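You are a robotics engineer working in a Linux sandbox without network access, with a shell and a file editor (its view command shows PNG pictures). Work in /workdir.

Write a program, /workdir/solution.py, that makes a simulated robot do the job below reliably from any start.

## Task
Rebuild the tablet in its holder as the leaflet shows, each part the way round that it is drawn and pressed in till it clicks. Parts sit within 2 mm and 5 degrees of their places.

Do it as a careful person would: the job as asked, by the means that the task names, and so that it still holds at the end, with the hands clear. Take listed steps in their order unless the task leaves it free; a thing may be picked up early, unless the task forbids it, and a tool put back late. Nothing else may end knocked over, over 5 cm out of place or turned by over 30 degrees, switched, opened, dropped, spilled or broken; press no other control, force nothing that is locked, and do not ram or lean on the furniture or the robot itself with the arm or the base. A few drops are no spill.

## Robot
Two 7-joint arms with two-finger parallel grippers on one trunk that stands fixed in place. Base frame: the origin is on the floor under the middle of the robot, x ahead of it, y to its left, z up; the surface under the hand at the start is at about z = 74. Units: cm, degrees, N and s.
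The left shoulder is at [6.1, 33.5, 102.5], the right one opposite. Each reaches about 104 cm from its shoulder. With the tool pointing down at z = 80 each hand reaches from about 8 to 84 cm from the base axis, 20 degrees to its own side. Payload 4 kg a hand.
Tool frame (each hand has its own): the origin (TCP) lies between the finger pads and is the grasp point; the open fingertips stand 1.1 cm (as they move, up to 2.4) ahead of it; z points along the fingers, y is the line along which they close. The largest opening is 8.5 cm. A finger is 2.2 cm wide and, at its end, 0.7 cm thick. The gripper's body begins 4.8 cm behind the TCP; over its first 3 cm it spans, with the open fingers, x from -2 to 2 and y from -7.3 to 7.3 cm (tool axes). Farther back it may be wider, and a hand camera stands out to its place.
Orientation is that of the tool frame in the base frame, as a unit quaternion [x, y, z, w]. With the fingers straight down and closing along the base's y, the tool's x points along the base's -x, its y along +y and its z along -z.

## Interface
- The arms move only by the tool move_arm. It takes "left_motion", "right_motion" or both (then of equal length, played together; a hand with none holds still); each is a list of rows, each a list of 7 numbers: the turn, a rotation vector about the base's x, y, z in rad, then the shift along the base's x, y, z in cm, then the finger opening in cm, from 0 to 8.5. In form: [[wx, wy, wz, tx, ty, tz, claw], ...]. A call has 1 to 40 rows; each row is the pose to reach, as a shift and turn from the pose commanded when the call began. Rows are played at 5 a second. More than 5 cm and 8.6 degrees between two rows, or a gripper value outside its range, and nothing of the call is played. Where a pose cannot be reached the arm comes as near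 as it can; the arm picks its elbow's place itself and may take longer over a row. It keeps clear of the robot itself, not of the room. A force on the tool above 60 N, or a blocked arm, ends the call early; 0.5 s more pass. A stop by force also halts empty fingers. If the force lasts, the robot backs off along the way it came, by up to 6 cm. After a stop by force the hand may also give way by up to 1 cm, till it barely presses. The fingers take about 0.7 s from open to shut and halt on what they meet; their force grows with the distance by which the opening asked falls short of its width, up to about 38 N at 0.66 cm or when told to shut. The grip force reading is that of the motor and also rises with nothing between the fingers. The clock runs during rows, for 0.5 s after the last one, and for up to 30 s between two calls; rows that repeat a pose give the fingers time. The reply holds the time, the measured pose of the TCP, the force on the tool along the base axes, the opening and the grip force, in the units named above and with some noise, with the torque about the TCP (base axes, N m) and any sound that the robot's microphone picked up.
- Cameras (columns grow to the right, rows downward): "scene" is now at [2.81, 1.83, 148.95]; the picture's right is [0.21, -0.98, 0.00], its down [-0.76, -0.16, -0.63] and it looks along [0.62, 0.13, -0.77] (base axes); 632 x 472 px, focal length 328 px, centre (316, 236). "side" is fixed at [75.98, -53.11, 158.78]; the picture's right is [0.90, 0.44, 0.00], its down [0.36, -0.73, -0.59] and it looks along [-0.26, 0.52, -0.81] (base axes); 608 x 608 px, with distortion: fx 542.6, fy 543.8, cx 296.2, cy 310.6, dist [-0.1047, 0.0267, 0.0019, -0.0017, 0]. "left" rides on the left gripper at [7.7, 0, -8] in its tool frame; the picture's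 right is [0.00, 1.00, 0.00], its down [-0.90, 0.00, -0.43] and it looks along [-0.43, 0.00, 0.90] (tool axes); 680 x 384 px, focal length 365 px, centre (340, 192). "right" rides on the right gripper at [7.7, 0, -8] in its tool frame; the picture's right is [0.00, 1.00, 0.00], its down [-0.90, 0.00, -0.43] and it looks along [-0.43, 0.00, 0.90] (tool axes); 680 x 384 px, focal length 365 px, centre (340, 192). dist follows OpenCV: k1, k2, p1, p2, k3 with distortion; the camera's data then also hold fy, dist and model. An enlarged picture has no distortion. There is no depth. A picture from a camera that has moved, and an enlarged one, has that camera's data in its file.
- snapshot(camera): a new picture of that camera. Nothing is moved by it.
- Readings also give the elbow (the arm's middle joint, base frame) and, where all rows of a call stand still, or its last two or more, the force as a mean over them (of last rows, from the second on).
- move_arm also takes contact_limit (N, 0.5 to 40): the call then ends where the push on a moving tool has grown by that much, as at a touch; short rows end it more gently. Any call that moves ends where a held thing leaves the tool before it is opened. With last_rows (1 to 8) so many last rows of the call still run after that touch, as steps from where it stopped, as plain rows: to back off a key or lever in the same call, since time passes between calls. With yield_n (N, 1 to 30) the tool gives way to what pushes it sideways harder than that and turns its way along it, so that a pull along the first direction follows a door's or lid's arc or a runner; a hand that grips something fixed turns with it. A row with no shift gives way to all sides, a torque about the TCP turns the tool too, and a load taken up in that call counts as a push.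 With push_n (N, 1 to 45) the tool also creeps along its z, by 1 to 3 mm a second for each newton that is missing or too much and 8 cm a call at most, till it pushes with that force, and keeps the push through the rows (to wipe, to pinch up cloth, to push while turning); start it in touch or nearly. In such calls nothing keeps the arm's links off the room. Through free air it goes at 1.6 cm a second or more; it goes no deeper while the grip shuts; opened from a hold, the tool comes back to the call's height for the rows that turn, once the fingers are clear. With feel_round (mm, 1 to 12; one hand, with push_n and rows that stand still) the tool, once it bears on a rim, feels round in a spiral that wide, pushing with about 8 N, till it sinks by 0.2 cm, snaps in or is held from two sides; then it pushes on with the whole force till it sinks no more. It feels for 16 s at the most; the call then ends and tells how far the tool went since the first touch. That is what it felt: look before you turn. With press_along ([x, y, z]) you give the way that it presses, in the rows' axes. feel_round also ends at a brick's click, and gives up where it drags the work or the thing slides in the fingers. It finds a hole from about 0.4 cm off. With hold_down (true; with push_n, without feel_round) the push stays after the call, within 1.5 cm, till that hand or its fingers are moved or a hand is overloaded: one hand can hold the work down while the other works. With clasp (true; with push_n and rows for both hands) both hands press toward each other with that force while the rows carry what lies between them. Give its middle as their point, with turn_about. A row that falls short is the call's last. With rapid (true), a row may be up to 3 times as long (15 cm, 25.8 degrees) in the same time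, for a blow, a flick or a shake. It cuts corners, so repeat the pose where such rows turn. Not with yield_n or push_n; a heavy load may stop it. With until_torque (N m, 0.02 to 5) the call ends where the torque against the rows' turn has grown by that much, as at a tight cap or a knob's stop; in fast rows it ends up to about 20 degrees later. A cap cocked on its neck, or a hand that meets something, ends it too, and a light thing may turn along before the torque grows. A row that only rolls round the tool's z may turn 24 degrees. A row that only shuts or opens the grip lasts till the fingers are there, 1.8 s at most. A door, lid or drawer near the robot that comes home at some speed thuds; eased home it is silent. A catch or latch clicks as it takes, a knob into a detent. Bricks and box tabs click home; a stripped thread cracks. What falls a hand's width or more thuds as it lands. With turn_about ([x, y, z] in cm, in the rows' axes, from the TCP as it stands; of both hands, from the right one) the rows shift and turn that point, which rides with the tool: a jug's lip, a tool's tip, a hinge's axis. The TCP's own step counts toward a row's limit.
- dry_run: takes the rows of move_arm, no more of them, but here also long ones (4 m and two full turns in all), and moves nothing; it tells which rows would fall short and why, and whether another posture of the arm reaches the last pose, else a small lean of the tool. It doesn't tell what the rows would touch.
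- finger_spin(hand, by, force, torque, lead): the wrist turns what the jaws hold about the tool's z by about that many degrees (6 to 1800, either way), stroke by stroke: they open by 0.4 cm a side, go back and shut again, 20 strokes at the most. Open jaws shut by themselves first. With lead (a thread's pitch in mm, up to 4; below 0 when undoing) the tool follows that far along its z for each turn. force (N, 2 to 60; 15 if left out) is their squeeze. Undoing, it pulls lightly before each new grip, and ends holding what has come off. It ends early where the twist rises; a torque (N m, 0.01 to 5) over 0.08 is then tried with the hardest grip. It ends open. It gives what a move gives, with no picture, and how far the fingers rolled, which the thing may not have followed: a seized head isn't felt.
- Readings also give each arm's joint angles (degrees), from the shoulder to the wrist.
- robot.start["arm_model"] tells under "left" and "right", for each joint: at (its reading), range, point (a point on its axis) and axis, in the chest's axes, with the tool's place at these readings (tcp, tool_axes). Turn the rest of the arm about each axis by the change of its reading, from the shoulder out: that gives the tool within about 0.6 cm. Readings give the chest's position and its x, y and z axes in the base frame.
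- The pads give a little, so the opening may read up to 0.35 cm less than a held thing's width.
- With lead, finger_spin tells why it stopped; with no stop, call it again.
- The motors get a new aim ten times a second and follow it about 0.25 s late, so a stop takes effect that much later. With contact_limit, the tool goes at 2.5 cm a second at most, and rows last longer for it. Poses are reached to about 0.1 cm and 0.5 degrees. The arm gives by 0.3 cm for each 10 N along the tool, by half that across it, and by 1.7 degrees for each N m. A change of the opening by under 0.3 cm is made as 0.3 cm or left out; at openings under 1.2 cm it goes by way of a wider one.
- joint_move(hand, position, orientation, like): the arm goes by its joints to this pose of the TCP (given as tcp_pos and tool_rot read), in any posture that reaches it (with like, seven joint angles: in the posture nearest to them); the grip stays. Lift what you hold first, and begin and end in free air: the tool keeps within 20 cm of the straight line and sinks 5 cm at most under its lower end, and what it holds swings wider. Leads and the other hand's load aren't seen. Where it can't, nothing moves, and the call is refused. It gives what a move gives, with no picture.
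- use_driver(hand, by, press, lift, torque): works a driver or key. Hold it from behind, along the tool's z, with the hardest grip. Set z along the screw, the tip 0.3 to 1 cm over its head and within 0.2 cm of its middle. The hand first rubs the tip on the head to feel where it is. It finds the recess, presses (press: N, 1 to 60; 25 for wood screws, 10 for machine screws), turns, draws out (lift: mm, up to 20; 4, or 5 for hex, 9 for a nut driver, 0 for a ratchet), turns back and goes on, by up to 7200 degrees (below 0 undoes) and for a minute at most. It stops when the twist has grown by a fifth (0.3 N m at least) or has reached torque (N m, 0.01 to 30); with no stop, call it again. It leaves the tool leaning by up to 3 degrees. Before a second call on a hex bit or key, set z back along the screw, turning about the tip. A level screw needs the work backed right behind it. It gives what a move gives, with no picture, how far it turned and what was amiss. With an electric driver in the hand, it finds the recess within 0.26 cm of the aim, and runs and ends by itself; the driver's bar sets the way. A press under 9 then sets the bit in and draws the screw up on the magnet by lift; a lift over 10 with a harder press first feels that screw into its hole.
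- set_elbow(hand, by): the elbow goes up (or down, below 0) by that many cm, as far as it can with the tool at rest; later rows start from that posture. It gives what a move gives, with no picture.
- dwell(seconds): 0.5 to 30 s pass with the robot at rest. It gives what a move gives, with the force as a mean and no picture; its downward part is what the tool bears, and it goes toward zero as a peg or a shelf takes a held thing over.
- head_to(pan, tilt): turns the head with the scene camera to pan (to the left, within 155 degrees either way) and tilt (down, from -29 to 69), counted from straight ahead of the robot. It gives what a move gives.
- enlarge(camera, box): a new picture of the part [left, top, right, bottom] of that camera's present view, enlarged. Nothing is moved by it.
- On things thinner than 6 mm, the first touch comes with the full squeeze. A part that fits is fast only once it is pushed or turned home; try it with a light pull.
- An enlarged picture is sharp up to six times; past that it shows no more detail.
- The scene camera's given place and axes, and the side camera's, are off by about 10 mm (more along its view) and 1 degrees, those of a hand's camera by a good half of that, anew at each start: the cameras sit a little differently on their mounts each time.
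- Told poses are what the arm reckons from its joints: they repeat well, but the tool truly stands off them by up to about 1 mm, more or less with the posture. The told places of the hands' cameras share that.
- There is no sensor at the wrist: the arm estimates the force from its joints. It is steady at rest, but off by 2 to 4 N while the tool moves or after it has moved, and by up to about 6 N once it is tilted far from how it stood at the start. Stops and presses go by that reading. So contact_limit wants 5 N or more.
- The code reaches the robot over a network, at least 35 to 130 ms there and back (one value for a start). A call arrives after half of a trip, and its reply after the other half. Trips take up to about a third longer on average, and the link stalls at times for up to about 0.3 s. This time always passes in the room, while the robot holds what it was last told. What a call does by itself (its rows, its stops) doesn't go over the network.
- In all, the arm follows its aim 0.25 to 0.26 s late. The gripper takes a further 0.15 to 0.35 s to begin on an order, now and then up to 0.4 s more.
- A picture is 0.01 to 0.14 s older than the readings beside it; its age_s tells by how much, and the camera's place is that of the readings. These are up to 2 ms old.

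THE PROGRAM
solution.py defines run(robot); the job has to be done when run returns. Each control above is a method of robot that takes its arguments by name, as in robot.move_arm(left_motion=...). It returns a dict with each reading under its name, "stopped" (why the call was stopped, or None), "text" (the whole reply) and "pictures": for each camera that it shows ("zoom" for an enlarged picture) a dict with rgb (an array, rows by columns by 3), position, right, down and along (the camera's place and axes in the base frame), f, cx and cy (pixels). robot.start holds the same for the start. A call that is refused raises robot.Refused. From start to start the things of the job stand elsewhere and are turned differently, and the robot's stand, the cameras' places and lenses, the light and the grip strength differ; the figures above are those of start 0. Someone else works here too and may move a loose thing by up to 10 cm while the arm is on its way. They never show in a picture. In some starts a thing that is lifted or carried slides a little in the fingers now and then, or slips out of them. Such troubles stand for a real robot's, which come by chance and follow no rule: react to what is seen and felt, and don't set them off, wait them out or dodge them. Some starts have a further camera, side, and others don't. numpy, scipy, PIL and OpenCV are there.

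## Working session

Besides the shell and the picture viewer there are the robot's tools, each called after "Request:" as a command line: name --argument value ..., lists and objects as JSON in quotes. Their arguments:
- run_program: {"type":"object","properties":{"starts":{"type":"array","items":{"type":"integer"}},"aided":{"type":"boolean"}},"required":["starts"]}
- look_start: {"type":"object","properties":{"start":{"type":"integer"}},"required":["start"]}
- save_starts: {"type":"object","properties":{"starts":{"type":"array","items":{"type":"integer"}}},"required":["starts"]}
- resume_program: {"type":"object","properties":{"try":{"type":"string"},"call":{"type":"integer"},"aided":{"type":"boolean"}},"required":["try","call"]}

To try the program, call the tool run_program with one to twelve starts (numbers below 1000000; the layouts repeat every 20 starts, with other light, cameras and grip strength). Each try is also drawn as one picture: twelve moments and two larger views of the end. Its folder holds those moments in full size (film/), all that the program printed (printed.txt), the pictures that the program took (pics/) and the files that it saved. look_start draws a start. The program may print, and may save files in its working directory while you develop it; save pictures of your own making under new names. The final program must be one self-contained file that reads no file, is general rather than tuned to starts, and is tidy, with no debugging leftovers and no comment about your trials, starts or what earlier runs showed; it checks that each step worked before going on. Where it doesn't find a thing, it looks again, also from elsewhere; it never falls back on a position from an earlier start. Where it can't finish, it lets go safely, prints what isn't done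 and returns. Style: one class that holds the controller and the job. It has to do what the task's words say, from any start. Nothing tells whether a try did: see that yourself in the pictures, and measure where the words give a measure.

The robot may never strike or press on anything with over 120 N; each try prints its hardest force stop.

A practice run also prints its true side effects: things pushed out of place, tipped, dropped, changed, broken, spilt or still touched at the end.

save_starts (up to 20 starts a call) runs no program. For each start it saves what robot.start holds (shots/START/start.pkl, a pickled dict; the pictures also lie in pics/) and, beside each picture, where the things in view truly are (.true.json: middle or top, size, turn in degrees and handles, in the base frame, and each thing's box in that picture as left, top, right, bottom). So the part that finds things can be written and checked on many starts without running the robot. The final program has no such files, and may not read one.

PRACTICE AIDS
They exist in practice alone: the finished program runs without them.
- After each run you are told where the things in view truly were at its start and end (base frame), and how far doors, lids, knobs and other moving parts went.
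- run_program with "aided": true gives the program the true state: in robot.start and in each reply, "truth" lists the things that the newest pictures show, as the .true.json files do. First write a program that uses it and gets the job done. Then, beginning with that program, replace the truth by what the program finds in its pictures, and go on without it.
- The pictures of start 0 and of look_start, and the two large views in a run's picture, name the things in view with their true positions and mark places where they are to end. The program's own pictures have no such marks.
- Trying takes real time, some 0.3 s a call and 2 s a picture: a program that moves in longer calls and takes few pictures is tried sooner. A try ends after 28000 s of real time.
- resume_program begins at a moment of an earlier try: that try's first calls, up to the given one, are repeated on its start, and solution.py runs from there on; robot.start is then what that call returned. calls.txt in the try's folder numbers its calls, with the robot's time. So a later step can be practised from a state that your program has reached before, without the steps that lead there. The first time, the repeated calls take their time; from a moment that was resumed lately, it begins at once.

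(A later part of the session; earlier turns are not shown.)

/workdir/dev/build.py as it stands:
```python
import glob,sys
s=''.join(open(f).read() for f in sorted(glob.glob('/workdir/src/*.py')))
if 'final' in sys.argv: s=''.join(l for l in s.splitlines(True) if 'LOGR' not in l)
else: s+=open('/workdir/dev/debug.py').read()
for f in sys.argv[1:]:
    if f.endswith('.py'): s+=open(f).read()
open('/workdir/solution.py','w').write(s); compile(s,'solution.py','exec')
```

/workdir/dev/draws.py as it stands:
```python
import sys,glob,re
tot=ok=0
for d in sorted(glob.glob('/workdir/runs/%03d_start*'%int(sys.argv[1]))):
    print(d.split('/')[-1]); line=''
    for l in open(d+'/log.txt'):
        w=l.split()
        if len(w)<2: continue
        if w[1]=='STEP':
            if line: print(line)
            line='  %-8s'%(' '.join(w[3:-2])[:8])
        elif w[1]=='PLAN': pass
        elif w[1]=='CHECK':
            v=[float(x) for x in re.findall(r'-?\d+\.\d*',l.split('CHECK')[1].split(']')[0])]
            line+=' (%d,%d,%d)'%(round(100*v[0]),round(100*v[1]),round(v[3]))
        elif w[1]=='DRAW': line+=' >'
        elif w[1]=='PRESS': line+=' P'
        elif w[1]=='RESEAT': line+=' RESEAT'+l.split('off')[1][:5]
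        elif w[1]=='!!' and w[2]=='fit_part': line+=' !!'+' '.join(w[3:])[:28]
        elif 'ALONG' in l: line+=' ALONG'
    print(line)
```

```bash
cd /workdir && cp backups/solution_v15.py solution.py; python3 dev/draws.py 72 | cut -c1-330
```

```text
072_start142
  main boa (-7,-18,0) > (0,2,0) P (-1,-3,0)
  wide shi (2,3,0) P (3,7,0)
  small sh (-21,4,0) > (-28,1,-2) > (-22,7,-1) > (-5,4,0) (-1,3,1)
  large ca (6,-7,1) P (5,-2,1)
  small ca (-2,20,1) > (-1,-1,-11) > (3,0,-1) P (1,1,-1)
  vibratio (-18,-19,0) > (4,0,0) P (1,-1,0)
  card rea (35,1,-1) > (34,2,-1) > (34,2,-1) > (32,1,-1) > (30,2,-1) > (29,1,-1) > !!it does not go into its plac (4,0,1)
  antenna  (-24,17,0) > (-51,87,10) > (24,28,0) (27,24,0) > (36,92,-1) > (2,-1,0) (20,-13,-1) !!it does not seem to lie face > !!it lies so that it cannot be > !!it lies so that it cannot be > !!it lies so that it cannot be > !!it lies so that it cannot be > !!it lies so that it cannot be > !!it lies so that it cannot be !!it is
  charging (1,-20,1) > (-1,-41,2) > (-1,-38,2) > (-3,-38,2) > (-3,-36,1) > (-2,-37,2) > !!it does not go into its plac (-4,0,3) > (1,1,0) P RESEAT 0.03 (-5,3,-2)
  headphon (4,0,1) P (0,2,1)
  loudspea (-26,-3,0) > (-29,-1,0) > (-31,0,0) > (-30,0,0) > (-28,1,0) > (-27,1,0) > !!it does not go into its plac (-3,-1,0) P RESEAT 0.05 (0,0,0)
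  loudspea (4,1,0) P (1,0,0)
  battery  (-3,28,0) > (0,-3,-1) P (-1,-2,-1)
  battery  (-23,-22,0) > (-20,-10,1) > (4,1,-1) P (-1,0,0)
  back cov (-4,24,0) > (-4,-10,0) P (-4,0,0)
  white pl (-18,24,0) > (-3,0,-6) > (-4,0,-1) P (-3,-11,-1)
  camera w (6,-7,0) P (2,-6,0)
072_start143
  main boa (25,-2,0) > (-4,-3,0) P (-1,-1,0)
  wide shi (-24,7,2) > (-23,-2,1) > (-2,2,0) (-1,-6,0)
  small sh (-3,-33,0) > (4,3,0) P (2,2,0)
  large ca !!it does not lie where it sho !!the left arm stopped: stoppe (24,16,0) > (-3,-2,0) P (1,3,0)
  small ca (-25,-2,2) > (-2,-4,13) > (1,-5,-1) P (-2,0,-1)
  vibratio (20,-19,0) > (28,-1,0) > (26,0,0) > (24,2,0) > (23,4,0) > (22,6,0) P P P !!it does not click in (25,6,0) > (22,7,0) > (22,7,0) > (0,4,0) (0,-1,0)
  card rea (-2,31,0) > (-1,31,0) > (-2,30,0) > (-1,29,0) > (-2,30,0) > (0,28,0) > !!it does not go into its plac !!there is no room for the fin (2,29,0) > (-3,20,0) > (-2,17,0) P (0,1,1)
  antenna  (-1,-4,1) P (-1,-1,1)
  charging !!the right arm stopped: stopp (24,-2,0) > (28,4,0) > (21,-1,0) > (-5,-2,4) > (-8,3,2) (-4,2,1)
  headphon (-7,17,5) > (-1,-8,1) P (0,-2,1)
  loudspea (4,-24,0) > (1,3,-1) P (0,1,-1)
  loudspea (10,21,-1) > (5,19,-3) > (2,20,-3) > (3,20,-3) > (2,19,-2) P P P !!it does not click in !!it had to be turned over !!it had to be turned over (1,-5,1) P RESEAT 0.05 (0,0,1)
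  battery  (-26,-1,1) > (-20,-2,1) > (-22,2,1) > (-2,1,0) (1,0,0)
  battery  (11,-20,2) > (-4,0,-1) P P (-1,-2,0)
  back cov (2,38,0) > (1,-3,0) P P (6,5,0)
  white pl (-24,-17,0) > (4,3,2) P (2,2,1)
  camera w (35,0,1) > (35,1,-1) > (32,11,-1) > (31,10,-1) > (26,10,0) > (30,12,-1) > !!it does not go into its plac (5,-2,1) P RESEAT 0.07 (5,8,0)
072_start149
  main boa (-2,26,0) > (3,5,0) P P (2,2,0)
  wide shi (-40,-25,0) > (-31,-11,-2) > (-3,-4,0) P (-4,0,0)
  small sh (28,-7,2) > (-5,-2,0) P (-1,-1,0)
  large ca (-21,5,1) > (-23,-10,4) > (-20,-10,3) > (-19,-11,3) > (-18,-11,3) P P P !!it does not click in (2,-6,1) P RESEAT 0.06 (2,-1,1)
  small ca (5,-20,-5) > (0,-2,8) > (6,-1,2) P (1,0,2)
  vibratio (6,26,0) > (5,23,0) > (2,18,0) > (3,17,0) P P P !!it does not click in (0,14,0) > (-4,-1,0) P (0,-2,0)
  card rea !!it does not lie where it sho (-30,0,1) > (-3,-3,-3) P (0,0,-2)
  antenna  (14,-23,1) > (-5,1,-1) P (0,1,-1)
  charging (-3,22,0) > (-2,32,0) > (0,0,0) P (-1,0,2)
  headphon (-22,-25,-1) > (3,-28,-1) > (1,-24,0) > (2,-25,0) > (0,-24,0) > (-2,-30,-1) > !!it does not go into its plac (1,-3,1) P RESEAT 0.07 (2,0,1)
  loudspea (30,-1,1) > (29,-2,1) > (29,0,1) > (28,1,0) > (25,1,0) > (0,4,0) (0,-2,0)
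  loudspea (-25,4,-4) > (-26,6,-3) > (-27,6,-3) > (0,-1,-1) P (0,1,-1)
  battery  (5,-1,1) P P (1,-1,0)
  battery  (19,17,0) > (-2,-3,0) P (-1,-1,0)
  back cov (4,32,0) > (-2,2,0) P (1,9,0)
  white pl (-10,-2,-1) P (-6,-2,-1)
  camera w (2,28,0) > (1,35,0) > (0,35,0) > (3,23,0) > (2,32,0) > (5,33,-1) > !!it does not go into its plac (6,-5,0)
072_start150
  main boa (21,1,0) > (19,-1,1) > (1,0,0) P (-1,1,0)
  wide shi (-25,23,0) > (-1,-4,-1) P (0,0,0)
  small sh (-2,-35,1) > (2,2,0) P (-1,-4,0)
  large ca (8,1,0) P (5,1,0)
  small ca (-22,-1,2) > (0,7,-2) (0,2,-3)
  vibratio (-2,-3,0) P (-1,0,0)
  card rea (-2,27,0) > (-2,27,0) > (-1,26,0) > (-1,25,0) > (-1,25,0) > (-1,25,0) > !!it does not go into its plac !!there is no room for the fin (-1,28,0) > (-1,3,-4) > (2,-2,1) P (1,3,1)
  antenna  (-2,-4,-1) P (0,1,0)
  charging (21,1,1) > (-9,2,1) (-4,2,1)
  headphon (-27,16,3) > (3,-9,25) > (4,-4,2) P (0,0,2)
  loudspea (1,-26,0) > (-3,-3,2) P (0,-1,1)
  loudspea (23,6,1) > (36,1,1) > (35,3,1) > (33,4,1) > (29,4,1) > (26,5,1) > !!it does not go into its plac (0,-1,1)
  battery  (-27,-1,1) > (-23,1,0) > (2,2,0) (1,-1,0)
  battery  (24,-5,-1) > (0,-2,2) P P (0,-1,0)
  back cov (2,34,0) > (0,-3,1) P P (4,1,0)
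  white pl (-18,-18,0) > (0,6,-1) P (-3,3,0)
  camera w (36,1,0) > (31,4,-1) > (5,3,4) > (5,2,3) > (5,2,3) (0,1,4)
```

```bash
cd /workdir && awk '/STEP 6 /,/STEP 7 /' runs/072_start150/log.txt | grep -A60 "probe aside" | cut -c1-100 | grep -v "refresh\|slid\|hover" | sed -n 5,40p;  awk '/STEP 7 /,/STEP 8 /' runs/072_start142/log.txt | grep -v "^ *[0-9.]* *\[" | cut -c1-170 | head -70; cat dev/views.py | head -20
```

```text
 549.1       ['release'] l err [-0.01 -0.02  0.03] F [-1.6 -1.   2.1] w 1.67 0.1 q [  3  53 -19  76 
 550.9       ['lift'] l err [ 0.05 -0.01  0.01] F [ 0.  -2.3  2. ] w 1.73 0.2 q [  3  49 -20  74  18
 552.0   CHECK [-0.02  0.27 -0.    0.29] match 0.92 
 553.6       ['draw'] l err [0.   0.02 0.06] F [-1.  -2.7  1.6] w 0.0 34.7 q [  3  49 -20  74  18  5
 557.2       ['feel'] l err [ 0.09 -0.04  0.38] F [-1.4 -1.2  7.8] w 0.0 34.6 q [  3  53 -19  76  19
 558.8       ['draw'] l err [ 0.31 -0.01  0.38] F [ 2.3 -1.9  5.6] w 0.0 34.3 q [  3  53 -19  77  19
 560.5       ['lift'] l err [0.06 0.01 0.1 ] F [-1.  -0.7  1.4] w 0.0 34.6 q [  3  49 -20  75  18  5
 560.5   DRAW [-0.27 -0.02] 0.35
 561.5   CHECK [-0.02  0.27 -0.    0.33] match 0.92 
 563.1       ['draw'] l err [0.06 0.05 0.02] F [-1.6  0.1  1.8] w 0.0 34.8 q [  3  49 -20  74  17  6
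 566.8       ['feel'] l err [0.05 0.04 0.36] F [-2.7 -0.9  6.7] w 0.0 34.8 q [  3  53 -19  76  19  5
 568.0       ['draw'] l err [0.11 0.02 0.73] F [-3.7 -0.1 12.7] w 0.0 34.3 q [  3  53 -19  76  19  5
 569.6       ['draw'] l err [0.36 0.04 0.73] F [ 2.1 -0.5 11.6] w 0.0 34.5 q [  3  52 -19  77  19  5
 571.1       ['catch_up'] l err [0.48 0.09 0.74] F [ 3.5 -0.6 10.2] w 0.0 34.5 q [  3  52 -19  78  1
 572.3       ['catch_up'] l err [0.48 0.1  0.72] F [3.5 0.1 9.5] w 0.0 34.0 q [  3  52 -19  78  19  
 573.7       ['catch_up'] l err [-0.02  0.    0.04] F [ 0.1 -1.   1.7] w 0.0 35.2 q [  3  53 -19  77
 575.4       ['lift'] l err [-0.02 -0.02  0.05] F [-1.3 -0.4  2.7] w 0.0 34.6 q [  3  49 -20  75  18
 575.4   DRAW [-0.27 -0.02] 0.75
 576.5   CHECK [-0.01  0.26 -0.    0.31] match 0.91 
 578.0       ['draw'] l err [-0.03  0.03  0.06] F [-2.8  0.4  1.9] w 0.0 34.5 q [  3  49 -20  74  17
 581.7       ['feel'] l err [ 0.05 -0.04  0.36] F [-1.5  0.6  5.7] w 0.0 34.2 q [  3  53 -19  76  19
 583.1       ['draw'] l err [ 0.21 -0.08  1.11] F [-3.9  0.8 18. ] w 0.0 35.9 q [  3  53 -19  77  19
 584.6       ['draw'] l err [ 0.45 -0.07  1.12] F [-0.9  0.9 17.1] w 0.0 36.4 q [  3  52 -19  77  19
 586.0       ['catch_up'] l err [ 0.65 -0.07  1.12] F [ 2.8 -0.9 16.7] w 0.0 35.9 q [  3  52 -19  78
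 587.5       ['catch_up'] l err [ 0.71 -0.08  1.12] F [ 5.  -0.2 14.8] w 0.0 35.2 q [  3  52 -19  78
 589.3       ['catch_up'] l err [-0.02  0.    0.05] F [0.6 0.6 2.9] w 0.0 34.3 q [  3  53 -19  77  1
 591.1       ['lift'] l err [0.04 0.   0.04] F [ 0.6 -1.1  1. ] w 0.0 34.4 q [  2  49 -20  75  18  5
 591.1   DRAW [-0.26 -0.01] 1.15
 592.1   CHECK [-0.01  0.25 -0.    0.4 ] match 0.93 
 593.8       ['draw'] l err [-0.01  0.    0.06] F [-0.6 -0.5  0.4] w 0.0 34.5 q [  3  49 -20  74  17
 597.4       ['feel'] l err [ 0.03 -0.04  0.39] F [-1.3 -1.3  7.9] w 0.0 34.3 q [  3  53 -19  76  18
 598.8       ['draw'] l err [ 0.2  -0.08  1.2 ] F [-2.6  0.  20.2] w 0.0 35.9 q [  3  53 -19  77  19
 600.3       ['draw'] l err [ 0.43 -0.07  1.2 ] F [ 0.2 -0.1 19.2] w 0.0 35.5 q [  3  52 -19  77  19
 601.8       ['catch_up'] l err [ 0.6  -0.09  1.2 ] F [ 2.6 -2.7 16.8] w 0.0 35.0 q [  3  52 -19  78
 603.2       ['catch_up'] l err [ 0.69 -0.12  1.17] F [ 4.6 -1.8 17. ] w 0.0 36.1 q [  3  52 -19  78
 604.4       ['catch_up'] l err [ 0.72 -0.13  1.16] F [ 4.9 -3.2 15.8] w 0.0 34.7 q [  3  52 -19  78
 651.7 STEP 7 antenna call 443
 659.8 PLAN antenna ('right', 'cost 3.0', 'w', np.float64(0.9), 'post', array([   0.  ,    0.  ,    0.  , -269.79]))
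 665.3   measured [ 57.45 -23.7   75.52  -0.    -0.    -7.65] z-floor -0.49 match 0.94
 671.8   rise: err stayed 22 rose 147 
 671.8   slid [-0.01 -0.05 -0.   -0.   -0.    0.  ] match 0.94 w 0.9
 673.3   held [ 0.01 -0.04  0.    0.04  0.01  0.  ] match 0.94 w 0.9
 673.3   !! probe aside [-0.19  0.19]
 676.8   slid [ 0. -0. -0. -0. -0.  0.] match 1.00 w 0.9
 676.8   refresh r tablet [-0.08 -0.    0.03  0.13] holder [ 0.01 -0.13  0.2 ] match 0.98
 684.9   refresh r tablet [-0.01 -0.01 -0.02  0.08] holder [-0.   -0.14  0.28] match 0.99
 684.9   CHECK [-0.24  0.17  0.   -0.13] match 0.85 
 690.2   !! play the right arm stopped: stopped in row 15 (right hand): the force on the tool changed by as much as was asked; the commanded pose now lies on the row's li
 694.5   DRAW [-0.17 -0.24] 0.35
 695.6   refresh r tablet [-0.11  0.45  0.04  0.91] holder [-0.11  0.31  1.19] match 0.91
 695.6   CHECK [-0.51  0.87  0.    9.97] match 0.85 
 701.5   !! play the right arm stopped: stopped in row 15 (right hand): the force on the tool changed by as much as was asked; the commanded pose now lies on the row's li
 714.3   DRAW [-0.86 -0.53] 0.75
 715.4   refresh r tablet [ 0.03 -0.01 -0.    0.16] holder [-0.08  0.3   1.35] match 0.97
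 715.4   CHECK [ 0.24  0.28 -0.    0.08] match 0.76 NOT FACE UP
 717.0   refresh r tablet [ 0.    0.01  0.03 -0.03] holder [-0.08  0.31  1.32] match 0.97
 717.0   CHECK [ 0.27  0.24  0.   -0.24] match 0.74 
 722.4   !! play the right arm stopped: stopped in row 15 (right hand): the force on the tool changed by as much as was asked; the commanded pose now lies on the row's li
 734.3   DRAW [-0.28  0.23] 0.75
 735.4   refresh r tablet [ 0.05 -0.45 -0.04 -0.59] holder [-0.02 -0.14  0.74] match 0.97
 735.4   CHECK [ 0.36  0.92  0.   -0.7 ] match 0.76 
 746.6   !! play the right arm stopped: stopped in row 7 (right hand): the force on the tool changed by as much as was asked; the commanded pose now lies on the row's lin
 748.1   DRAW [-0.92  0.34] 1.15
 749.2   refresh r tablet [-0.03 -0.06 -0.01 -0.21] holder [-0.04 -0.2   0.53] match 0.96
 749.2   CHECK [ 0.02 -0.01  0.   -0.35] match 0.69 NOT FACE UP
 751.1   refresh r tablet [-0.    0.05  0.01 -0.06] holder [-0.04 -0.15  0.47] match 0.97
 751.1   CHECK [ 0.2  -0.13  0.   -0.57] match 0.66 NOT FACE UP
 751.1   !! fit_part it does not seem to lie face up
 766.1   changes [(3.5, [57.8, -23.6]), (0.5, [65.9, 0.1]), (0.4, [54.0, 10.6]), (0.1, [66.4, 9.2])]
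 770.3      lie EDGE 0.33 0.84 new 0.00 0 [66.6 -1.1 75.5  0.   0.  90.5]
 770.3      lie EDGE 0.33 0.86 new 0.00 0 [65.8 -1.3 78.2 19.4 18.4 89. ]
 770.3      lie EDGE 0.59 1.00 new 0.00 0 [66.6 -1.8 77.   0.   0.  90.4]
 770.3      lie EDGE 0.59 0.97 new 0.00 0 [66.5  0.4 75.5 -0.  -0.  90.2]
 770.3   RECOGNISE [65.89 -0.19 76.21] None truth [([60.8, -5.0, 74.5], 41.0, 4)]
 777.6      lie DOWN 0.43 0.99 new 0.00 0 [59.4 -6.1 78.8  0.   0.  90.5]
 777.6      lie EDGE 0.55 0.92 new 0.00 0 [62.1 -4.9 77.3  0.   0.  -1.4]
 777.6      lie EDGE 0.43 0.88 new 0.00 0 [60.2 -8.5 78.4 -0.  -0.  -0.2]
 777.6      lie EDGE 0.63 0.97 new 0.00 0 [62.4 -8.5 78.7 -0.   0.   0.3]
 777.6      lie EDGE 0.62 0.96 new 0.00 0 [60.1 -8.5 79.3 -0.  -0.   0. ]
 777.6   RECOGNISE [59.27 -5.78 76.21] None truth [([60.0, -6.3, 74.5], -100.0, 4)]
 791.8      lie EDGE 0.30 0.89 new 0.00 0 [53.8 10.1 74.7 -0.  -0.  90.1]
 791.8      lie EDGE 0.30 0.89 new 0.00 0 [53.8 10.2 74.1 -0.8  0.  90.1]
 791.8      lie EDGE 0.63 1.03 new 0.00 0 [53.4 11.4 75.   0.  -0.  90.1]
 791.8      lie EDGE 0.58 1.04 new 0.00 0 [53.4 11.4 75.   0.  -0.  90.2]
 791.8   RECOGNISE [54.19 10.18 76.21] None truth [([60.9, -5.8, 74.5], -19.0, 5)]
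 799.7      lie EDGE 0.35 0.98 new 0.00 0 [66.6  7.4 73.3  0.   0.  89.7]
 799.7      lie EDGE 0.33 0.94 new 0.00 0 [66.6  9.9 74.6  0.   0.  90.1]
 799.7      lie EDGE 0.62 1.04 new 0.00 0 [66.6  8.2 74.8  0.  -0.  89.9]
 799.7      lie EDGE 0.61 1.00 new 0.00 0 [66.6 10.  76.2  0.   0.  90. ]
 799.7   RECOGNISE [66.39  8.82 76.21] None truth [([59.4, -5.5, 74.5], -172.0, 4)]
 811.4 survey [59.27 -5.78 76.37] {'antenna': []}
 825.9   DRAW [2.6 0. ] 0.5
 825.9   DRAG [65.89 -0.19 76.21] 0
 825.9   !! fit_part it lies so that it cannot be made out
 839.2   changes [(5.9, [65.8, 3.7]), (3.4, [57.8, -23.7]), (0.9, [53.4, 9.7]), (0.6, [62.8, 10.6]), (0.4, [65.7, -1.7])]
 852.3      lie EDGE 0.41 1.03 new 0.00 0 [66.7  7.2 78.  -0.   0.  90.2]
 852.3      lie EDGE 0.37 1.02 new 0.00 0 [66.7  6.4 78.3 -0.  -0.  90.1]
 852.3      lie EDGE 0.65 1.05 new 0.00 0 [66.5  8.2 75.3  0.  -0.  89.9]
 852.3      lie EDGE 0.61 1.05 new 0.00 0 [66.5  8.2 75.3  0.   0.  90. ]
 852.3   RECOGNISE [65.8   3.4  76.21] None truth [([59.7, -6.2, 74.5], -120.0, 5)]
 859.7      lie EDGE 0.34 0.97 new 0.00 0 [53.4  7.5 73.5  0.  -0.  89.7]
 859.7      lie EDGE 0.30 0.88 new 1.00 0 [53.4  8.9 74.2 -0.  -0.  89.9]
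 859.7      lie EDGE 0.60 1.03 new 1.00 0 [53.4  8.2 75.   0.   0.  89.9]
 859.7      lie EDGE 0.58 1.03 new 1.00 0 [53.4  8.2 75.   0.   0.  89.9]
 859.7   RECOGNISE [53.57  9.26 76.21] None truth [([60.2, -4.7, 74.5], 95.0, 4)]
 874.6      lie EDGE 0.41 0.81 new 0.00 0 [60.5 -8.6 74.6 -1.5  0.7  0.4]
# usage: views.py RUN COLS SCALE  index|a-b|word ...
exec(open('/workdir/dev/lib.py').read())
def folder(run):
    if run=='-': return sorted(glob.glob('/workdir/runs/*'))[-1]
    n,_,st=run.partition(':')
    return glob.glob('/workdir/runs/%03d_*%s'%(int(n),'start'+st if st else ''))[0]
def load(run):
    run=folder(run)
    V=[Record(**d) for d in pickle.load(open(run+'/views.pkl','rb'))]
    return V
def unpack(v):
    if v.rgb.ndim<3: v.rgb=cv2.imdecode(v.rgb,1).astype(np.float32); v.clear=cv2.imdecode(v.clear,0).astype(np.float32)
    return v
if __name__=='__main__':
    V=load(sys.argv[1]); cols=int(sys.argv[2]); k=float(sys.argv[3]); sel=[]
    for a in sys.argv[4:]:
        if a.isdigit(): sel.append(V[int(a)])
        elif a[0].isdigit(): i,j=map(int,a.split('-')); sel+=V[i:j+1]
        else: sel+=[v for v in V if all(w in v.tag for w in a.split('+'))]
    ims=[]
```

```bash
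cd /workdir && cp backups/src_v15/*.py src/ && python3 dev/build.py final && cmp solution.py backups/solution_v15.py && echo same
```

```text
same
```

Request:
run_program --starts '[155,156,158,159,164,167,172,177,193,201]'

```text
start 155: the program ran to its end; ended at 1005 s after 737 calls; force stops 0; side effects: none; picture: runs/073_start155/film.png
truly, at the start (base frame, cm): main board middle [78.3, 28.2, 75.7], turned -93.0 degrees; large camera middle [59.5, -22.3, 75.8], turned -92.0 degrees; small camera middle [54.1, -33.6, 75.8], turned -92.0 degrees; card reader middle [59.8, -39.1, 75.7], turned 4.0 degrees; vibration motor middle [48.4, -28.1, 75.7], turned -87.0 degrees; headphone socket middle [53.9, -22.4, 75.8], turned -86.0 degrees; charging board middle [48.5, -33.7, 75.7], turned -87.0 degrees; antenna module middle [59.6, -27.9, 75.7], turned 1.0 degrees; loudspeaker middle [48.3, -22.5, 75.8], turned -88.0 degrees; loudspeaker middle [48.6, -39.3, 75.8], turned -86.0 degrees; tablet battery middle [70.0, 33.6, 75.7], turned -92.0 degrees; tablet battery middle [69.4, 24.0, 75.7], turned -92.0 degrees; wide shield middle [59.7, -33.5, 75.7], turned 2.0 degrees; small shield middle [54.2, -39.2, 75.7], turned -92.0 degrees; back cover middle [83.5, -34.7, 77.0], turned -63.0 degrees; camera window middle [54.0, -28.0, 75.7], turned -91.0 degrees
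truly, at the end (base frame, cm): main board middle [69.2, -2.2, 76.2], turned -90.0 degrees; large camera middle [69.4, 5.0, 76.3], turned -90.0 degrees; small camera middle [69.5, -9.0, 76.2], turned -89.0 degrees; card reader middle [66.9, 5.0, 76.2], turned -90.0 degrees; vibration motor middle [64.5, 5.0, 76.2], turned -91.0 degrees; headphone socket middle [69.5, -11.4, 76.2], turned -90.0 degrees; charging board middle [66.6, -11.2, 76.2], turned -89.0 degrees; antenna module middle [64.1, -11.0, 76.2], turned -90.0 degrees; loudspeaker middle [61.2, -11.0, 76.3], turned -90.0 degrees; loudspeaker middle [61.2, 5.0, 76.3], turned -90.0 degrees; tablet battery middle [63.5, -6.1, 76.2], turned -90.0 degrees; tablet battery middle [63.5, 0.1, 76.2], turned -90.0 degrees; wide shield middle [69.2, 0.4, 76.3], turned -90.0 degrees; small shield middle [69.2, -3.6, 76.3], turned -89.0 degrees; back cover middle [65.0, -3.0, 76.6], turned -90.0 degrees; camera window middle [69.4, 5.0, 77.0], turned -89.0 degrees
The tablet is rebuilt.

start 156: the program ran to its end; ended at 1351 s after 896 calls; force stops 2, the hardest at 60 N; side effects: none; picture: runs/073_start156/film.png
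truly, at the start (base frame, cm): main board middle [62.3, 39.1, 75.7], turned -101.0 degrees; large camera middle [59.4, -9.0, 75.8], turned -110.0 degrees; small camera middle [50.8, -18.1, 75.8], turned -110.0 degrees; card reader middle [54.5, -25.1, 75.7], turned -14.0 degrees; vibration motor middle [47.1, -11.1, 75.7], turned -105.0 degrees; headphone socket middle [54.0, -7.4, 75.8], turned -104.0 degrees; charging board middle [45.4, -16.5, 75.7], turned -105.0 degrees; antenna module middle [57.8, -14.4, 75.7], turned -17.0 degrees; loudspeaker middle [48.7, -5.7, 75.8], turned -106.0 degrees; loudspeaker middle [43.8, -21.8, 75.8], turned -104.0 degrees; tablet battery middle [54.8, 45.5, 75.7], turned -100.0 degrees; tablet battery middle [52.9, 36.1, 75.7], turned -100.0 degrees; wide shield middle [56.1, -19.7, 75.7], turned -16.0 degrees; small shield middle [49.1, -23.5, 75.7], turned -110.0 degrees; back cover middle [71.1, -23.8, 77.0], turned -89.0 degrees; camera window middle [52.4, -12.7, 75.7], turned -109.0 degrees
truly, at the end (base frame, cm): main board middle [64.2, 12.8, 76.2], turned -90.0 degrees; large camera middle [64.4, 20.0, 76.3], turned -90.0 degrees; card reader middle [61.9, 20.0, 76.2], turned -91.0 degrees; vibration motor middle [59.5, 20.0, 76.2], turned -56.0 degrees; headphone socket middle [64.5, 3.6, 76.2], turned -90.0 degrees; charging board middle [61.6, 3.8, 76.2], turned -92.0 degrees; antenna module middle [59.1, 4.0, 76.2], turned -91.0 degrees; loudspeaker middle [56.2, 4.0, 76.3], turned -89.0 degrees; loudspeaker middle [56.2, 20.0, 76.3], turned -90.0 degrees; tablet battery middle [58.5, 8.9, 76.2], turned -90.0 degrees; tablet battery middle [58.5, 15.1, 76.2], turned -90.0 degrees; wide shield middle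 [64.2, 15.4, 76.3], turned -90.0 degrees; small shield middle [64.2, 11.4, 76.3], turned -90.0 degrees; back cover middle [60.0, 12.0, 76.6], turned -90.0 degrees; camera window middle [64.5, 20.0, 77.0], turned -91.0 degrees; stand plate middle [57.8, 12.0, 77.0], turned -91.0 degrees
vibration motor: the left arm stopped: stopped in row 13 (left hand): the held thing left the tool; the commanded pose is now the measured one
vibration motor: it had to be turned over
card reader: the left arm stopped: stopped in row 18 (left hand): the held thing left the tool; the commanded pose is now the measured one
card reader: the left arm stopped: stopped in row 4 (left hand): the force on the tool passed its limit at 60 N (the readings are from after the stop); the commanded pose is now the measured one
battery: the left arm stopped: stopped in row 8 (left hand): the held thing left the tool; the commanded pose is now the measured one
The tablet is rebuilt.

start 158: the program ran to its end; ended at 977 s after 734 calls; force stops 0; side effects: none; picture: runs/073_start158/film.png
truly, at the start (base frame, cm): main board middle [69.4, 29.7, 75.7], turned -98.0 degrees; large camera middle [67.1, -20.5, 75.8], turned -91.0 degrees; small camera middle [61.8, -31.9, 75.8], turned -91.0 degrees; card reader middle [67.5, -37.3, 75.7], turned 5.0 degrees; vibration motor middle [56.0, -26.5, 75.7], turned -87.0 degrees; headphone socket middle [61.5, -20.7, 75.8], turned -86.0 degrees; charging board middle [56.2, -32.0, 75.7], turned -87.0 degrees; antenna module middle [67.2, -26.1, 75.7], turned 1.0 degrees; loudspeaker middle [55.9, -20.9, 75.8], turned -87.0 degrees; loudspeaker middle [56.3, -37.6, 75.8], turned -85.0 degrees; tablet battery middle [61.5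, 35.7, 75.7], turned -97.0 degrees; tablet battery middle [60.2, 26.2, 75.7], turned -97.0 degrees; wide shield middle [67.4, -31.7, 75.7], turned 2.0 degrees; small shield middle [61.9, -37.5, 75.7], turned -91.0 degrees; back cover middle [80.5, -29.5, 77.0], turned -79.0 degrees; camera window middle [61.6, -26.3, 75.7], turned -91.0 degrees
truly, at the end (base frame, cm): main board middle [64.2, 2.8, 76.2], turned -90.0 degrees; large camera middle [64.4, 10.0, 76.3], turned -90.0 degrees; small camera middle [64.5, -4.0, 76.2], turned -90.0 degrees; card reader middle [61.9, 10.0, 76.2], turned -90.0 degrees; vibration motor middle [59.5, 10.0, 76.2], turned -91.0 degrees; headphone socket middle [64.5, -6.4, 76.2], turned -90.0 degrees; charging board middle [61.6, -6.2, 76.2], turned -92.0 degrees; antenna module middle [59.1, -6.0, 76.2], turned -90.0 degrees; loudspeaker middle [56.2, -6.0, 76.3], turned -90.0 degrees; loudspeaker middle [56.2, 10.0, 76.3], turned -90.0 degrees; tablet battery middle [58.5, -1.1, 76.2], turned -90.0 degrees; tablet battery middle [58.5, 5.1, 76.2], turned -90.0 degrees; wide shield middle [64.2, 5.4, 76.3], turned -90.0 degrees; small shield middle [64.2, 1.4, 76.3], turned -90.0 degrees; back cover middle [60.0, 2.0, 76.6], turned -90.0 degrees; camera window middle [64.4, 10.0, 77.0], turned -90.0 degrees
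The tablet is rebuilt.

start 159: the program ran to its end; ended at 989 s after 736 calls; force stops 0; side effects: none; picture: runs/073_start159/film.png
truly, at the start (base frame, cm): main board middle [65.3, 39.6, 75.7], turned -63.0 degrees; large camera middle [60.6, -13.7, 75.8], turned -90.0 degrees; small camera middle [55.7, -25.2, 75.8], turned -90.0 degrees; card reader middle [61.6, -30.5, 75.7], turned 6.0 degrees; vibration motor middle [49.8, -19.9, 75.7], turned -85.0 degrees; headphone socket middle [55.0, -14.0, 75.8], turned -84.0 degrees; charging board middle [50.1, -25.5, 75.7], turned -85.0 degrees; antenna module middle [60.9, -19.3, 75.7], turned 3.0 degrees; loudspeaker middle [49.5, -14.3, 75.8], turned -86.0 degrees; loudspeaker middle [50.4, -31.1, 75.8], turned -84.0 degrees; tablet battery middle [55.4, 40.0, 75.7], turned -62.0 degrees; tablet battery middle [59.7, 31.5, 75.7], turned -62.0 degrees; wide shield middle [61.3, -24.9, 75.7], turned 4.0 degrees; small shield middle [56.0, -30.8, 75.7], turned -90.0 degrees; back cover middle [84.3, -13.9, 77.0], turned -73.0 degrees; camera window middle [55.4, -19.6, 75.7], turned -89.0 degrees
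truly, at the end (base frame, cm): main board middle [64.2, 7.8, 76.2], turned -90.0 degrees; large camera middle [64.4, 15.0, 76.3], turned -90.0 degrees; small camera middle [64.5, 1.0, 76.2], turned -89.0 degrees; card reader middle [61.9, 15.0, 76.2], turned -90.0 degrees; vibration motor middle [59.5, 15.0, 76.2], turned -91.0 degrees; headphone socket middle [64.5, -1.4, 76.2], turned -92.0 degrees; charging board middle [61.6, -1.2, 76.2], turned -89.0 degrees; antenna module middle [59.1, -1.0, 76.2], turned -90.0 degrees; loudspeaker middle [56.2, 15.0, 76.3], turned -90.0 degrees; loudspeaker middle [56.2, -1.0, 76.3], turned -90.0 degrees; tablet battery middle [58.5, 3.9, 76.2], turned -90.0 degrees; tablet battery middle [58.5, 10.1, 76.2], turned -90.0 degrees; wide shield middle [64.2, 10.4, 76.3], turned -90.0 degrees; back cover middle [60.0, 7.0, 76.6], turned -90.0 degrees; camera window middle [64.4, 15.0, 77.0], turned -90.0 degrees; stand plate middle [57.8, 7.0, 77.1], turned -91.0 degrees
The tablet is rebuilt.

start 164: the program ran to its end; ended at 1023 s after 755 calls; force stops 0; side effects: none; picture: runs/073_start164/film.png
truly, at the start (base frame, cm): main board middle [67.8, 30.0, 75.7], turned -75.0 degrees; large camera middle [50.1, -20.5, 75.8], turned -62.0 degrees; small camera middle [51.1, -32.9, 75.8], turned -62.0 degrees; card reader middle [58.8, -34.9, 75.7], turned 34.0 degrees; vibration motor middle [43.4, -31.0, 75.7], turned -57.0 degrees; headphone socket middle [45.3, -23.3, 75.8], turned -56.0 degrees; charging board middle [46.3, -35.8, 75.7], turned -57.0 degrees; antenna module middle [53.0, -25.3, 75.7], turned 31.0 degrees; loudspeaker middle [40.5, -26.2, 75.8], turned -58.0 degrees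; loudspeaker middle [49.2, -40.6, 75.8], turned -56.0 degrees; tablet battery middle [58.2, 32.4, 75.7], turned -74.0 degrees; tablet battery middle [60.7, 23.1, 75.7], turned -73.0 degrees; wide shield middle [55.9, -30.1, 75.7], turned 32.0 degrees; small shield middle [54.0, -37.7, 75.7], turned -62.0 degrees; back cover middle [77.6, -29.9, 77.0], turned -116.0 degrees; camera window middle [48.2, -28.1, 75.7], turned -61.0 degrees
truly, at the end (base frame, cm): main board middle [64.2, -2.1, 76.2], turned -90.0 degrees; large camera middle [64.4, 5.1, 76.3], turned -89.0 degrees; small camera middle [64.5, -8.9, 76.2], turned -89.0 degrees; card reader middle [61.9, 5.1, 76.2], turned -90.0 degrees; vibration motor middle [59.5, 5.1, 76.2], turned -91.0 degrees; headphone socket middle [64.5, -11.3, 76.2], turned -91.0 degrees; charging board middle [61.6, -11.1, 76.2], turned -90.0 degrees; antenna module middle [59.1, -10.9, 76.2], turned -88.0 degrees; loudspeaker middle [56.2, -11.0, 76.3], turned -91.0 degrees; loudspeaker middle [56.2, 5.0, 76.3], turned -90.0 degrees; tablet battery middle [58.6, -6.0, 76.2], turned -90.0 degrees; tablet battery middle [58.5, 0.2, 76.2], turned -90.0 degrees; wide shield middle [64.2, 0.5, 76.3], turned -90.0 degrees; small shield middle [64.2, -3.5, 76.3], turned -90.0 degrees; back cover middle [60.0, -2.9, 76.6], turned -90.0 degrees; camera window middle [64.5, 5.0, 77.0], turned -90.0 degrees
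small shield: the right arm stopped: stopped in row 7 (right hand): the held thing left the tool; the commanded pose is now the measured one
The tablet is rebuilt.

start 167: the program ran to its end; ended at 1451 s after 1007 calls; force stops 1, the hardest at 60 N; side effects: none; picture: runs/073_start167/film.png
truly, at the start (base frame, cm): main board middle [72.1, 28.0, 75.7], turned -94.0 degrees; large camera middle [57.4, -18.7, 75.8], turned -61.0 degrees; small camera middle [58.4, -31.2, 75.8], turned -62.0 degrees; card reader middle [66.1, -33.0, 75.7], turned 35.0 degrees; vibration motor middle [50.7, -29.3, 75.7], turned -57.0 degrees; headphone socket middle [52.6, -21.6, 75.8], turned -56.0 degrees; charging board middle [53.7, -34.1, 75.7], turned -57.0 degrees; antenna module middle [60.3, -23.5, 75.7], turned 31.0 degrees; loudspeaker middle [47.8, -24.5, 75.8], turned -58.0 degrees; loudspeaker middle [56.6, -38.9, 75.8], turned -55.0 degrees; tablet battery middle [63.9, 33.4, 75.7], turned -92.0 degrees; tablet battery middle [63.3, 23.8, 75.7], turned -92.0 degrees; wide shield middle [63.2, -28.3, 75.7], turned 32.0 degrees; small shield middle [61.4, -36.0, 75.7], turned -61.0 degrees; back cover middle [85.7, -23.4, 77.0], turned -73.0 degrees; camera window middle [55.5, -26.4, 75.7], turned -61.0 degrees
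truly, at the end (base frame, cm): main board middle [64.2, 2.9, 76.2], turned -90.0 degrees; large camera middle [64.4, 10.1, 76.3], turned -89.0 degrees; small camera middle [64.5, -3.9, 76.2], turned -89.0 degrees; card reader middle [61.9, 10.0, 76.2], turned -90.0 degrees; vibration motor middle [59.5, 10.0, 76.2], turned -91.0 degrees; headphone socket middle [64.5, -6.3, 76.2], turned -88.0 degrees; charging board middle [61.6, -6.2, 76.2], turned -90.0 degrees; antenna module middle [59.1, -6.0, 76.2], turned -89.0 degrees; loudspeaker middle [56.2, 10.0, 76.3], turned -88.0 degrees; loudspeaker middle [56.2, -6.0, 76.3], turned -89.0 degrees; tablet battery middle [58.5, -1.1, 76.2], turned -90.0 degrees; tablet battery middle [58.5, 5.1, 76.2], turned -90.0 degrees; wide shield middle [64.2, 5.5, 76.3], turned -90.0 degrees; small shield middle [64.2, 1.5, 76.3], turned -89.0 degrees; back cover middle [60.0, 2.0, 76.6], turned -90.0 degrees; camera window middle [64.4, 10.1, 77.0], turned -90.0 degrees
card reader: the right arm stopped: stopped in row 3 (right hand): the force on the tool passed its limit at 60 N (the readings are from after the stop); the commanded pose is now the measured one
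card reader: it does not go into its place
battery: the left arm stopped: stopped in row 11 (left hand): the held thing left the tool; the commanded pose is now the measured one
camera window: it does not go into its place
The tablet is rebuilt.

start 172: the program ran to its end; ended at 1608 s after 1063 calls; force stops 0; side effects: none; picture: runs/073_start172/film.png
truly, at the start (base frame, cm): main board middle [74.3, 28.1, 75.7], turned -87.0 degrees; large camera middle [57.4, -20.4, 75.8], turned -100.0 degrees; small camera middle [50.5, -30.8, 75.8], turned -100.0 degrees; card reader middle [55.3, -37.1, 75.7], turned -4.0 degrees; vibration motor middle [45.6, -24.6, 75.7], turned -96.0 degrees; headphone socket middle [51.9, -19.7, 75.8], turned -95.0 degrees; charging board middle [44.9, -30.1, 75.7], turned -96.0 degrees; antenna module middle [56.7, -26.0, 75.7], turned -8.0 degrees; loudspeaker middle [46.3, -19.0, 75.8], turned -96.0 degrees; loudspeaker middle [44.2, -35.7, 75.8], turned -94.0 degrees; tablet battery middle [65.5, 32.5, 75.7], turned -86.0 degrees; tablet battery middle [66.0, 22.9, 75.7], turned -86.0 degrees; wide shield middle [56.0, -31.5, 75.7], turned -7.0 degrees; small shield middle [49.8, -36.4, 75.7], turned -100.0 degrees; back cover middle [73.9, -28.3, 77.0], turned -114.0 degrees; camera window middle [51.2, -25.3, 75.7], turned -100.0 degrees
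truly, at the end (base frame, cm): main board middle [64.2, 2.8, 76.2], turned -90.0 degrees; large camera middle [64.4, 10.0, 76.3], turned -90.0 degrees; small camera middle [64.5, -4.0, 76.2], turned -92.0 degrees; card reader middle [61.9, 10.0, 76.2], turned -90.0 degrees; vibration motor middle [59.5, 10.0, 76.2], turned -91.0 degrees; headphone socket middle [64.5, -6.4, 76.2], turned -87.0 degrees; charging board middle [61.6, -6.2, 76.2], turned -90.0 degrees; loudspeaker middle [56.2, -6.0, 76.3], turned -90.0 degrees; loudspeaker middle [56.2, 10.0, 76.3], turned -90.0 degrees; tablet battery middle [58.5, -1.1, 76.2], turned -90.0 degrees; tablet battery middle [58.5, 5.1, 76.2], turned -90.0 degrees; wide shield middle [64.2, 5.4, 76.3], turned -90.0 degrees; small shield middle [64.2, 1.4, 76.3], turned -90.0 degrees; back cover middle [60.0, 2.0, 76.6], turned -90.0 degrees; camera window middle [64.4, 10.0, 77.0], turned -89.0 degrees; stand plate middle [57.8, 2.0, 77.0], turned -90.0 degrees
wide shield: the right arm stopped: stopped in row 7 (right hand): the held thing left the tool; the commanded pose is now the measured one
wide shield: there is no room for the fingers
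wide shield: there is no room for the fingers
wide shield: it had to be drawn clear
wide shield: it had to be turned over
wide shield: the grip missed it
headphone socket: it does not click in
headphone socket: it does not click in
headphone socket: it does not click in
The tablet is rebuilt.

start 177: the program ran to its end; ended at 1079 s after 751 calls; force stops 0; side effects: none; picture: runs/073_start177/film.png
truly, at the start (base frame, cm): main board middle [63.4, 33.2, 75.7], turned -102.0 degrees; large camera middle [65.9, -15.3, 75.8], turned -126.0 degrees; small camera middle [55.1, -21.6, 75.8], turned -126.0 degrees; card reader middle [56.7, -29.3, 75.7], turned -30.0 degrees; vibration motor middle [53.4, -13.9, 75.7], turned -121.0 degrees; headphone socket middle [61.2, -12.2, 75.8], turned -120.0 degrees; charging board middle [50.4, -18.5, 75.7], turned -121.0 degrees; antenna module middle [62.8, -20.0, 75.7], turned -34.0 degrees; loudspeaker middle [56.5, -9.2, 75.8], turned -122.0 degrees; loudspeaker middle [47.3, -23.2, 75.8], turned -120.0 degrees; tablet battery middle [56.1, 39.8, 75.7], turned -101.0 degrees; tablet battery middle [54.0, 30.4, 75.7], turned -101.0 degrees; wide shield middle [59.8, -24.6, 75.7], turned -32.0 degrees; small shield middle [52.0, -26.3, 75.7], turned -126.0 degrees; back cover middle [79.1, -18.5, 77.0], turned -92.0 degrees; camera window middle [58.1, -16.9, 75.7], turned -126.0 degrees
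truly, at the end (base frame, cm): main board middle [69.2, 7.8, 76.2], turned -90.0 degrees; large camera middle [69.4, 15.0, 76.3], turned -89.0 degrees; small camera middle [69.5, 1.0, 76.2], turned -92.0 degrees; card reader middle [66.9, 15.0, 76.2], turned -90.0 degrees; vibration motor middle [64.5, 15.0, 76.2], turned -91.0 degrees; headphone socket middle [69.5, -1.4, 76.2], turned -91.0 degrees; charging board middle [66.6, -1.2, 76.2], turned -91.0 degrees; antenna module middle [64.1, -1.0, 76.2], turned -90.0 degrees; loudspeaker middle [61.2, -1.0, 76.3], turned -90.0 degrees; loudspeaker middle [61.2, 15.0, 76.3], turned -90.0 degrees; tablet battery middle [63.5, 3.9, 76.2], turned -90.0 degrees; tablet battery middle [63.5, 10.1, 76.2], turned -90.0 degrees; wide shield middle [69.2, 10.4, 76.3], turned -90.0 degrees; small shield middle [69.2, 6.4, 76.3], turned -90.0 degrees; back cover middle [65.0, 7.0, 76.6], turned -90.0 degrees; camera window middle [69.4, 15.0, 77.0], turned -92.0 degrees
The tablet is rebuilt.

start 193: the program ran to its end; ended at 1229 s after 887 calls; force stops 0; side effects: none; picture: runs/073_start193/film.png
truly, at the start (base frame, cm): main board middle [78.6, 41.5, 75.7], turned -62.0 degrees; large camera middle [71.8, -17.2, 75.8], turned -114.0 degrees; small camera middle [62.6, -25.7, 75.8], turned -114.0 degrees; card reader middle [65.8, -32.9, 75.7], turned -18.0 degrees; vibration motor middle [59.4, -18.5, 75.7], turned -109.0 degrees; headphone socket middle [66.6, -15.2, 75.8], turned -108.0 degrees; charging board middle [57.4, -23.7, 75.7], turned -109.0 degrees; antenna module middle [69.8, -22.5, 75.7], turned -21.0 degrees; loudspeaker middle [61.4, -13.2, 75.8], turned -110.0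 degrees; loudspeaker middle [55.4, -28.9, 75.8], turned -108.0 degrees; tablet battery middle [68.7, 41.8, 75.7], turned -61.0 degrees; tablet battery middle [73.2, 33.3, 75.7], turned -61.0 degrees; wide shield middle [67.8, -27.7, 75.7], turned -20.0 degrees; small shield middle [60.6, -30.9, 75.7], turned -114.0 degrees; back cover middle [91.7, -22.3, 77.0], turned -75.0 degrees; camera window middle [64.6, -20.5, 75.7], turned -113.0 degrees
truly, at the end (base frame, cm): main board middle [74.2, 7.8, 76.2], turned -90.0 degrees; large camera middle [74.4, 15.0, 76.3], turned -91.0 degrees; small camera middle [74.5, 1.0, 76.2], turned -91.0 degrees; card reader middle [71.9, 15.0, 76.2], turned -90.0 degrees; vibration motor middle [69.5, 15.0, 76.2], turned -81.0 degrees; headphone socket middle [74.5, -1.4, 76.2], turned -89.0 degrees; charging board middle [71.6, -1.2, 76.2], turned -90.0 degrees; antenna module middle [69.1, -1.0, 76.2], turned -90.0 degrees; loudspeaker middle [66.2, -1.0, 76.3], turned -90.0 degrees; loudspeaker middle [66.2, 15.0, 76.3], turned -90.0 degrees; tablet battery middle [68.5, 3.9, 76.2], turned -90.0 degrees; tablet battery middle [68.5, 10.1, 76.2], turned -90.0 degrees; wide shield middle [74.2, 10.4, 76.3], turned -90.0 degrees; small shield middle [74.2, 6.4, 76.3], turned -90.0 degrees; back cover middle [70.0, 7.0, 76.6], turned -90.0 degrees; camera window middle [74.5, 15.0, 77.0], turned -91.0 degrees
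wide shield: the left arm stopped: stopped in row 4 (left hand): the held thing left the tool; the commanded pose is now the measured one
The tablet is rebuilt.

start 201: the program ran to its end; ended at 980 s after 716 calls; force stops 0; side effects: none; picture: runs/073_start201/film.png
truly, at the start (base frame, cm): main board middle [66.3, 22.9, 75.7], turned -91.0 degrees; large camera middle [59.7, -21.0, 75.8], turned -83.0 degrees; small camera middle [56.1, -33.0, 75.8], turned -83.0 degrees; card reader middle [62.6, -37.5, 75.7], turned 13.0 degrees; vibration motor middle [49.6, -28.5, 75.7], turned -78.0 degrees; headphone socket middle [54.1, -22.0, 75.8], turned -77.0 degrees; charging board middle [50.6, -34.0, 75.7], turned -78.0 degrees; antenna module middle [60.6, -26.5, 75.7], turned 10.0 degrees; loudspeaker middle [48.6, -23.0, 75.8], turned -79.0 degrees; loudspeaker middle [51.6, -39.5, 75.8], turned -77.0 degrees; tablet battery middle [57.9, 27.9, 75.7], turned -90.0 degrees; tablet battery middle [57.6, 18.3, 75.7], turned -90.0 degrees; wide shield middle [61.6, -32.0, 75.7], turned 11.0 degrees; small shield middle [57.1, -38.5, 75.7], turned -83.0 degrees; back cover middle [78.3, -28.9, 77.0], turned -114.0 degrees; camera window middle [55.1, -27.5, 75.7], turned -82.0 degrees
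truly, at the end (base frame, cm): large camera middle [69.4, 5.0, 76.3], turned -90.0 degrees; small camera middle [69.5, -9.0, 76.2], turned -90.0 degrees; card reader middle [66.9, 5.0, 76.2], turned -90.0 degrees; vibration motor middle [64.5, 5.0, 76.2], turned -91.0 degrees; headphone socket middle [69.5, -11.4, 76.2], turned -90.0 degrees; charging board middle [66.6, -11.2, 76.2], turned -89.0 degrees; antenna module middle [64.1, -11.0, 76.2], turned -90.0 degrees; loudspeaker middle [61.2, -11.0, 76.3], turned -89.0 degrees; loudspeaker middle [61.2, 5.0, 76.3], turned -90.0 degrees; wide shield middle [69.2, 0.4, 76.3], turned -89.0 degrees; small shield middle [69.2, -3.6, 76.3], turned -90.0 degrees; back cover middle [65.0, -3.0, 76.6], turned -90.0 degrees; camera window middle [69.4, 5.1, 77.0], turned -89.0 degrees; stand plate middle [62.8, -3.0, 77.0], turned -89.0 degrees; parts board middle [55.6, -30.3, 74.9], turned -80.0 degrees; parts board middle [58.1, 23.1, 74.7], turned -91.0 degrees
The tablet is rebuilt.
```

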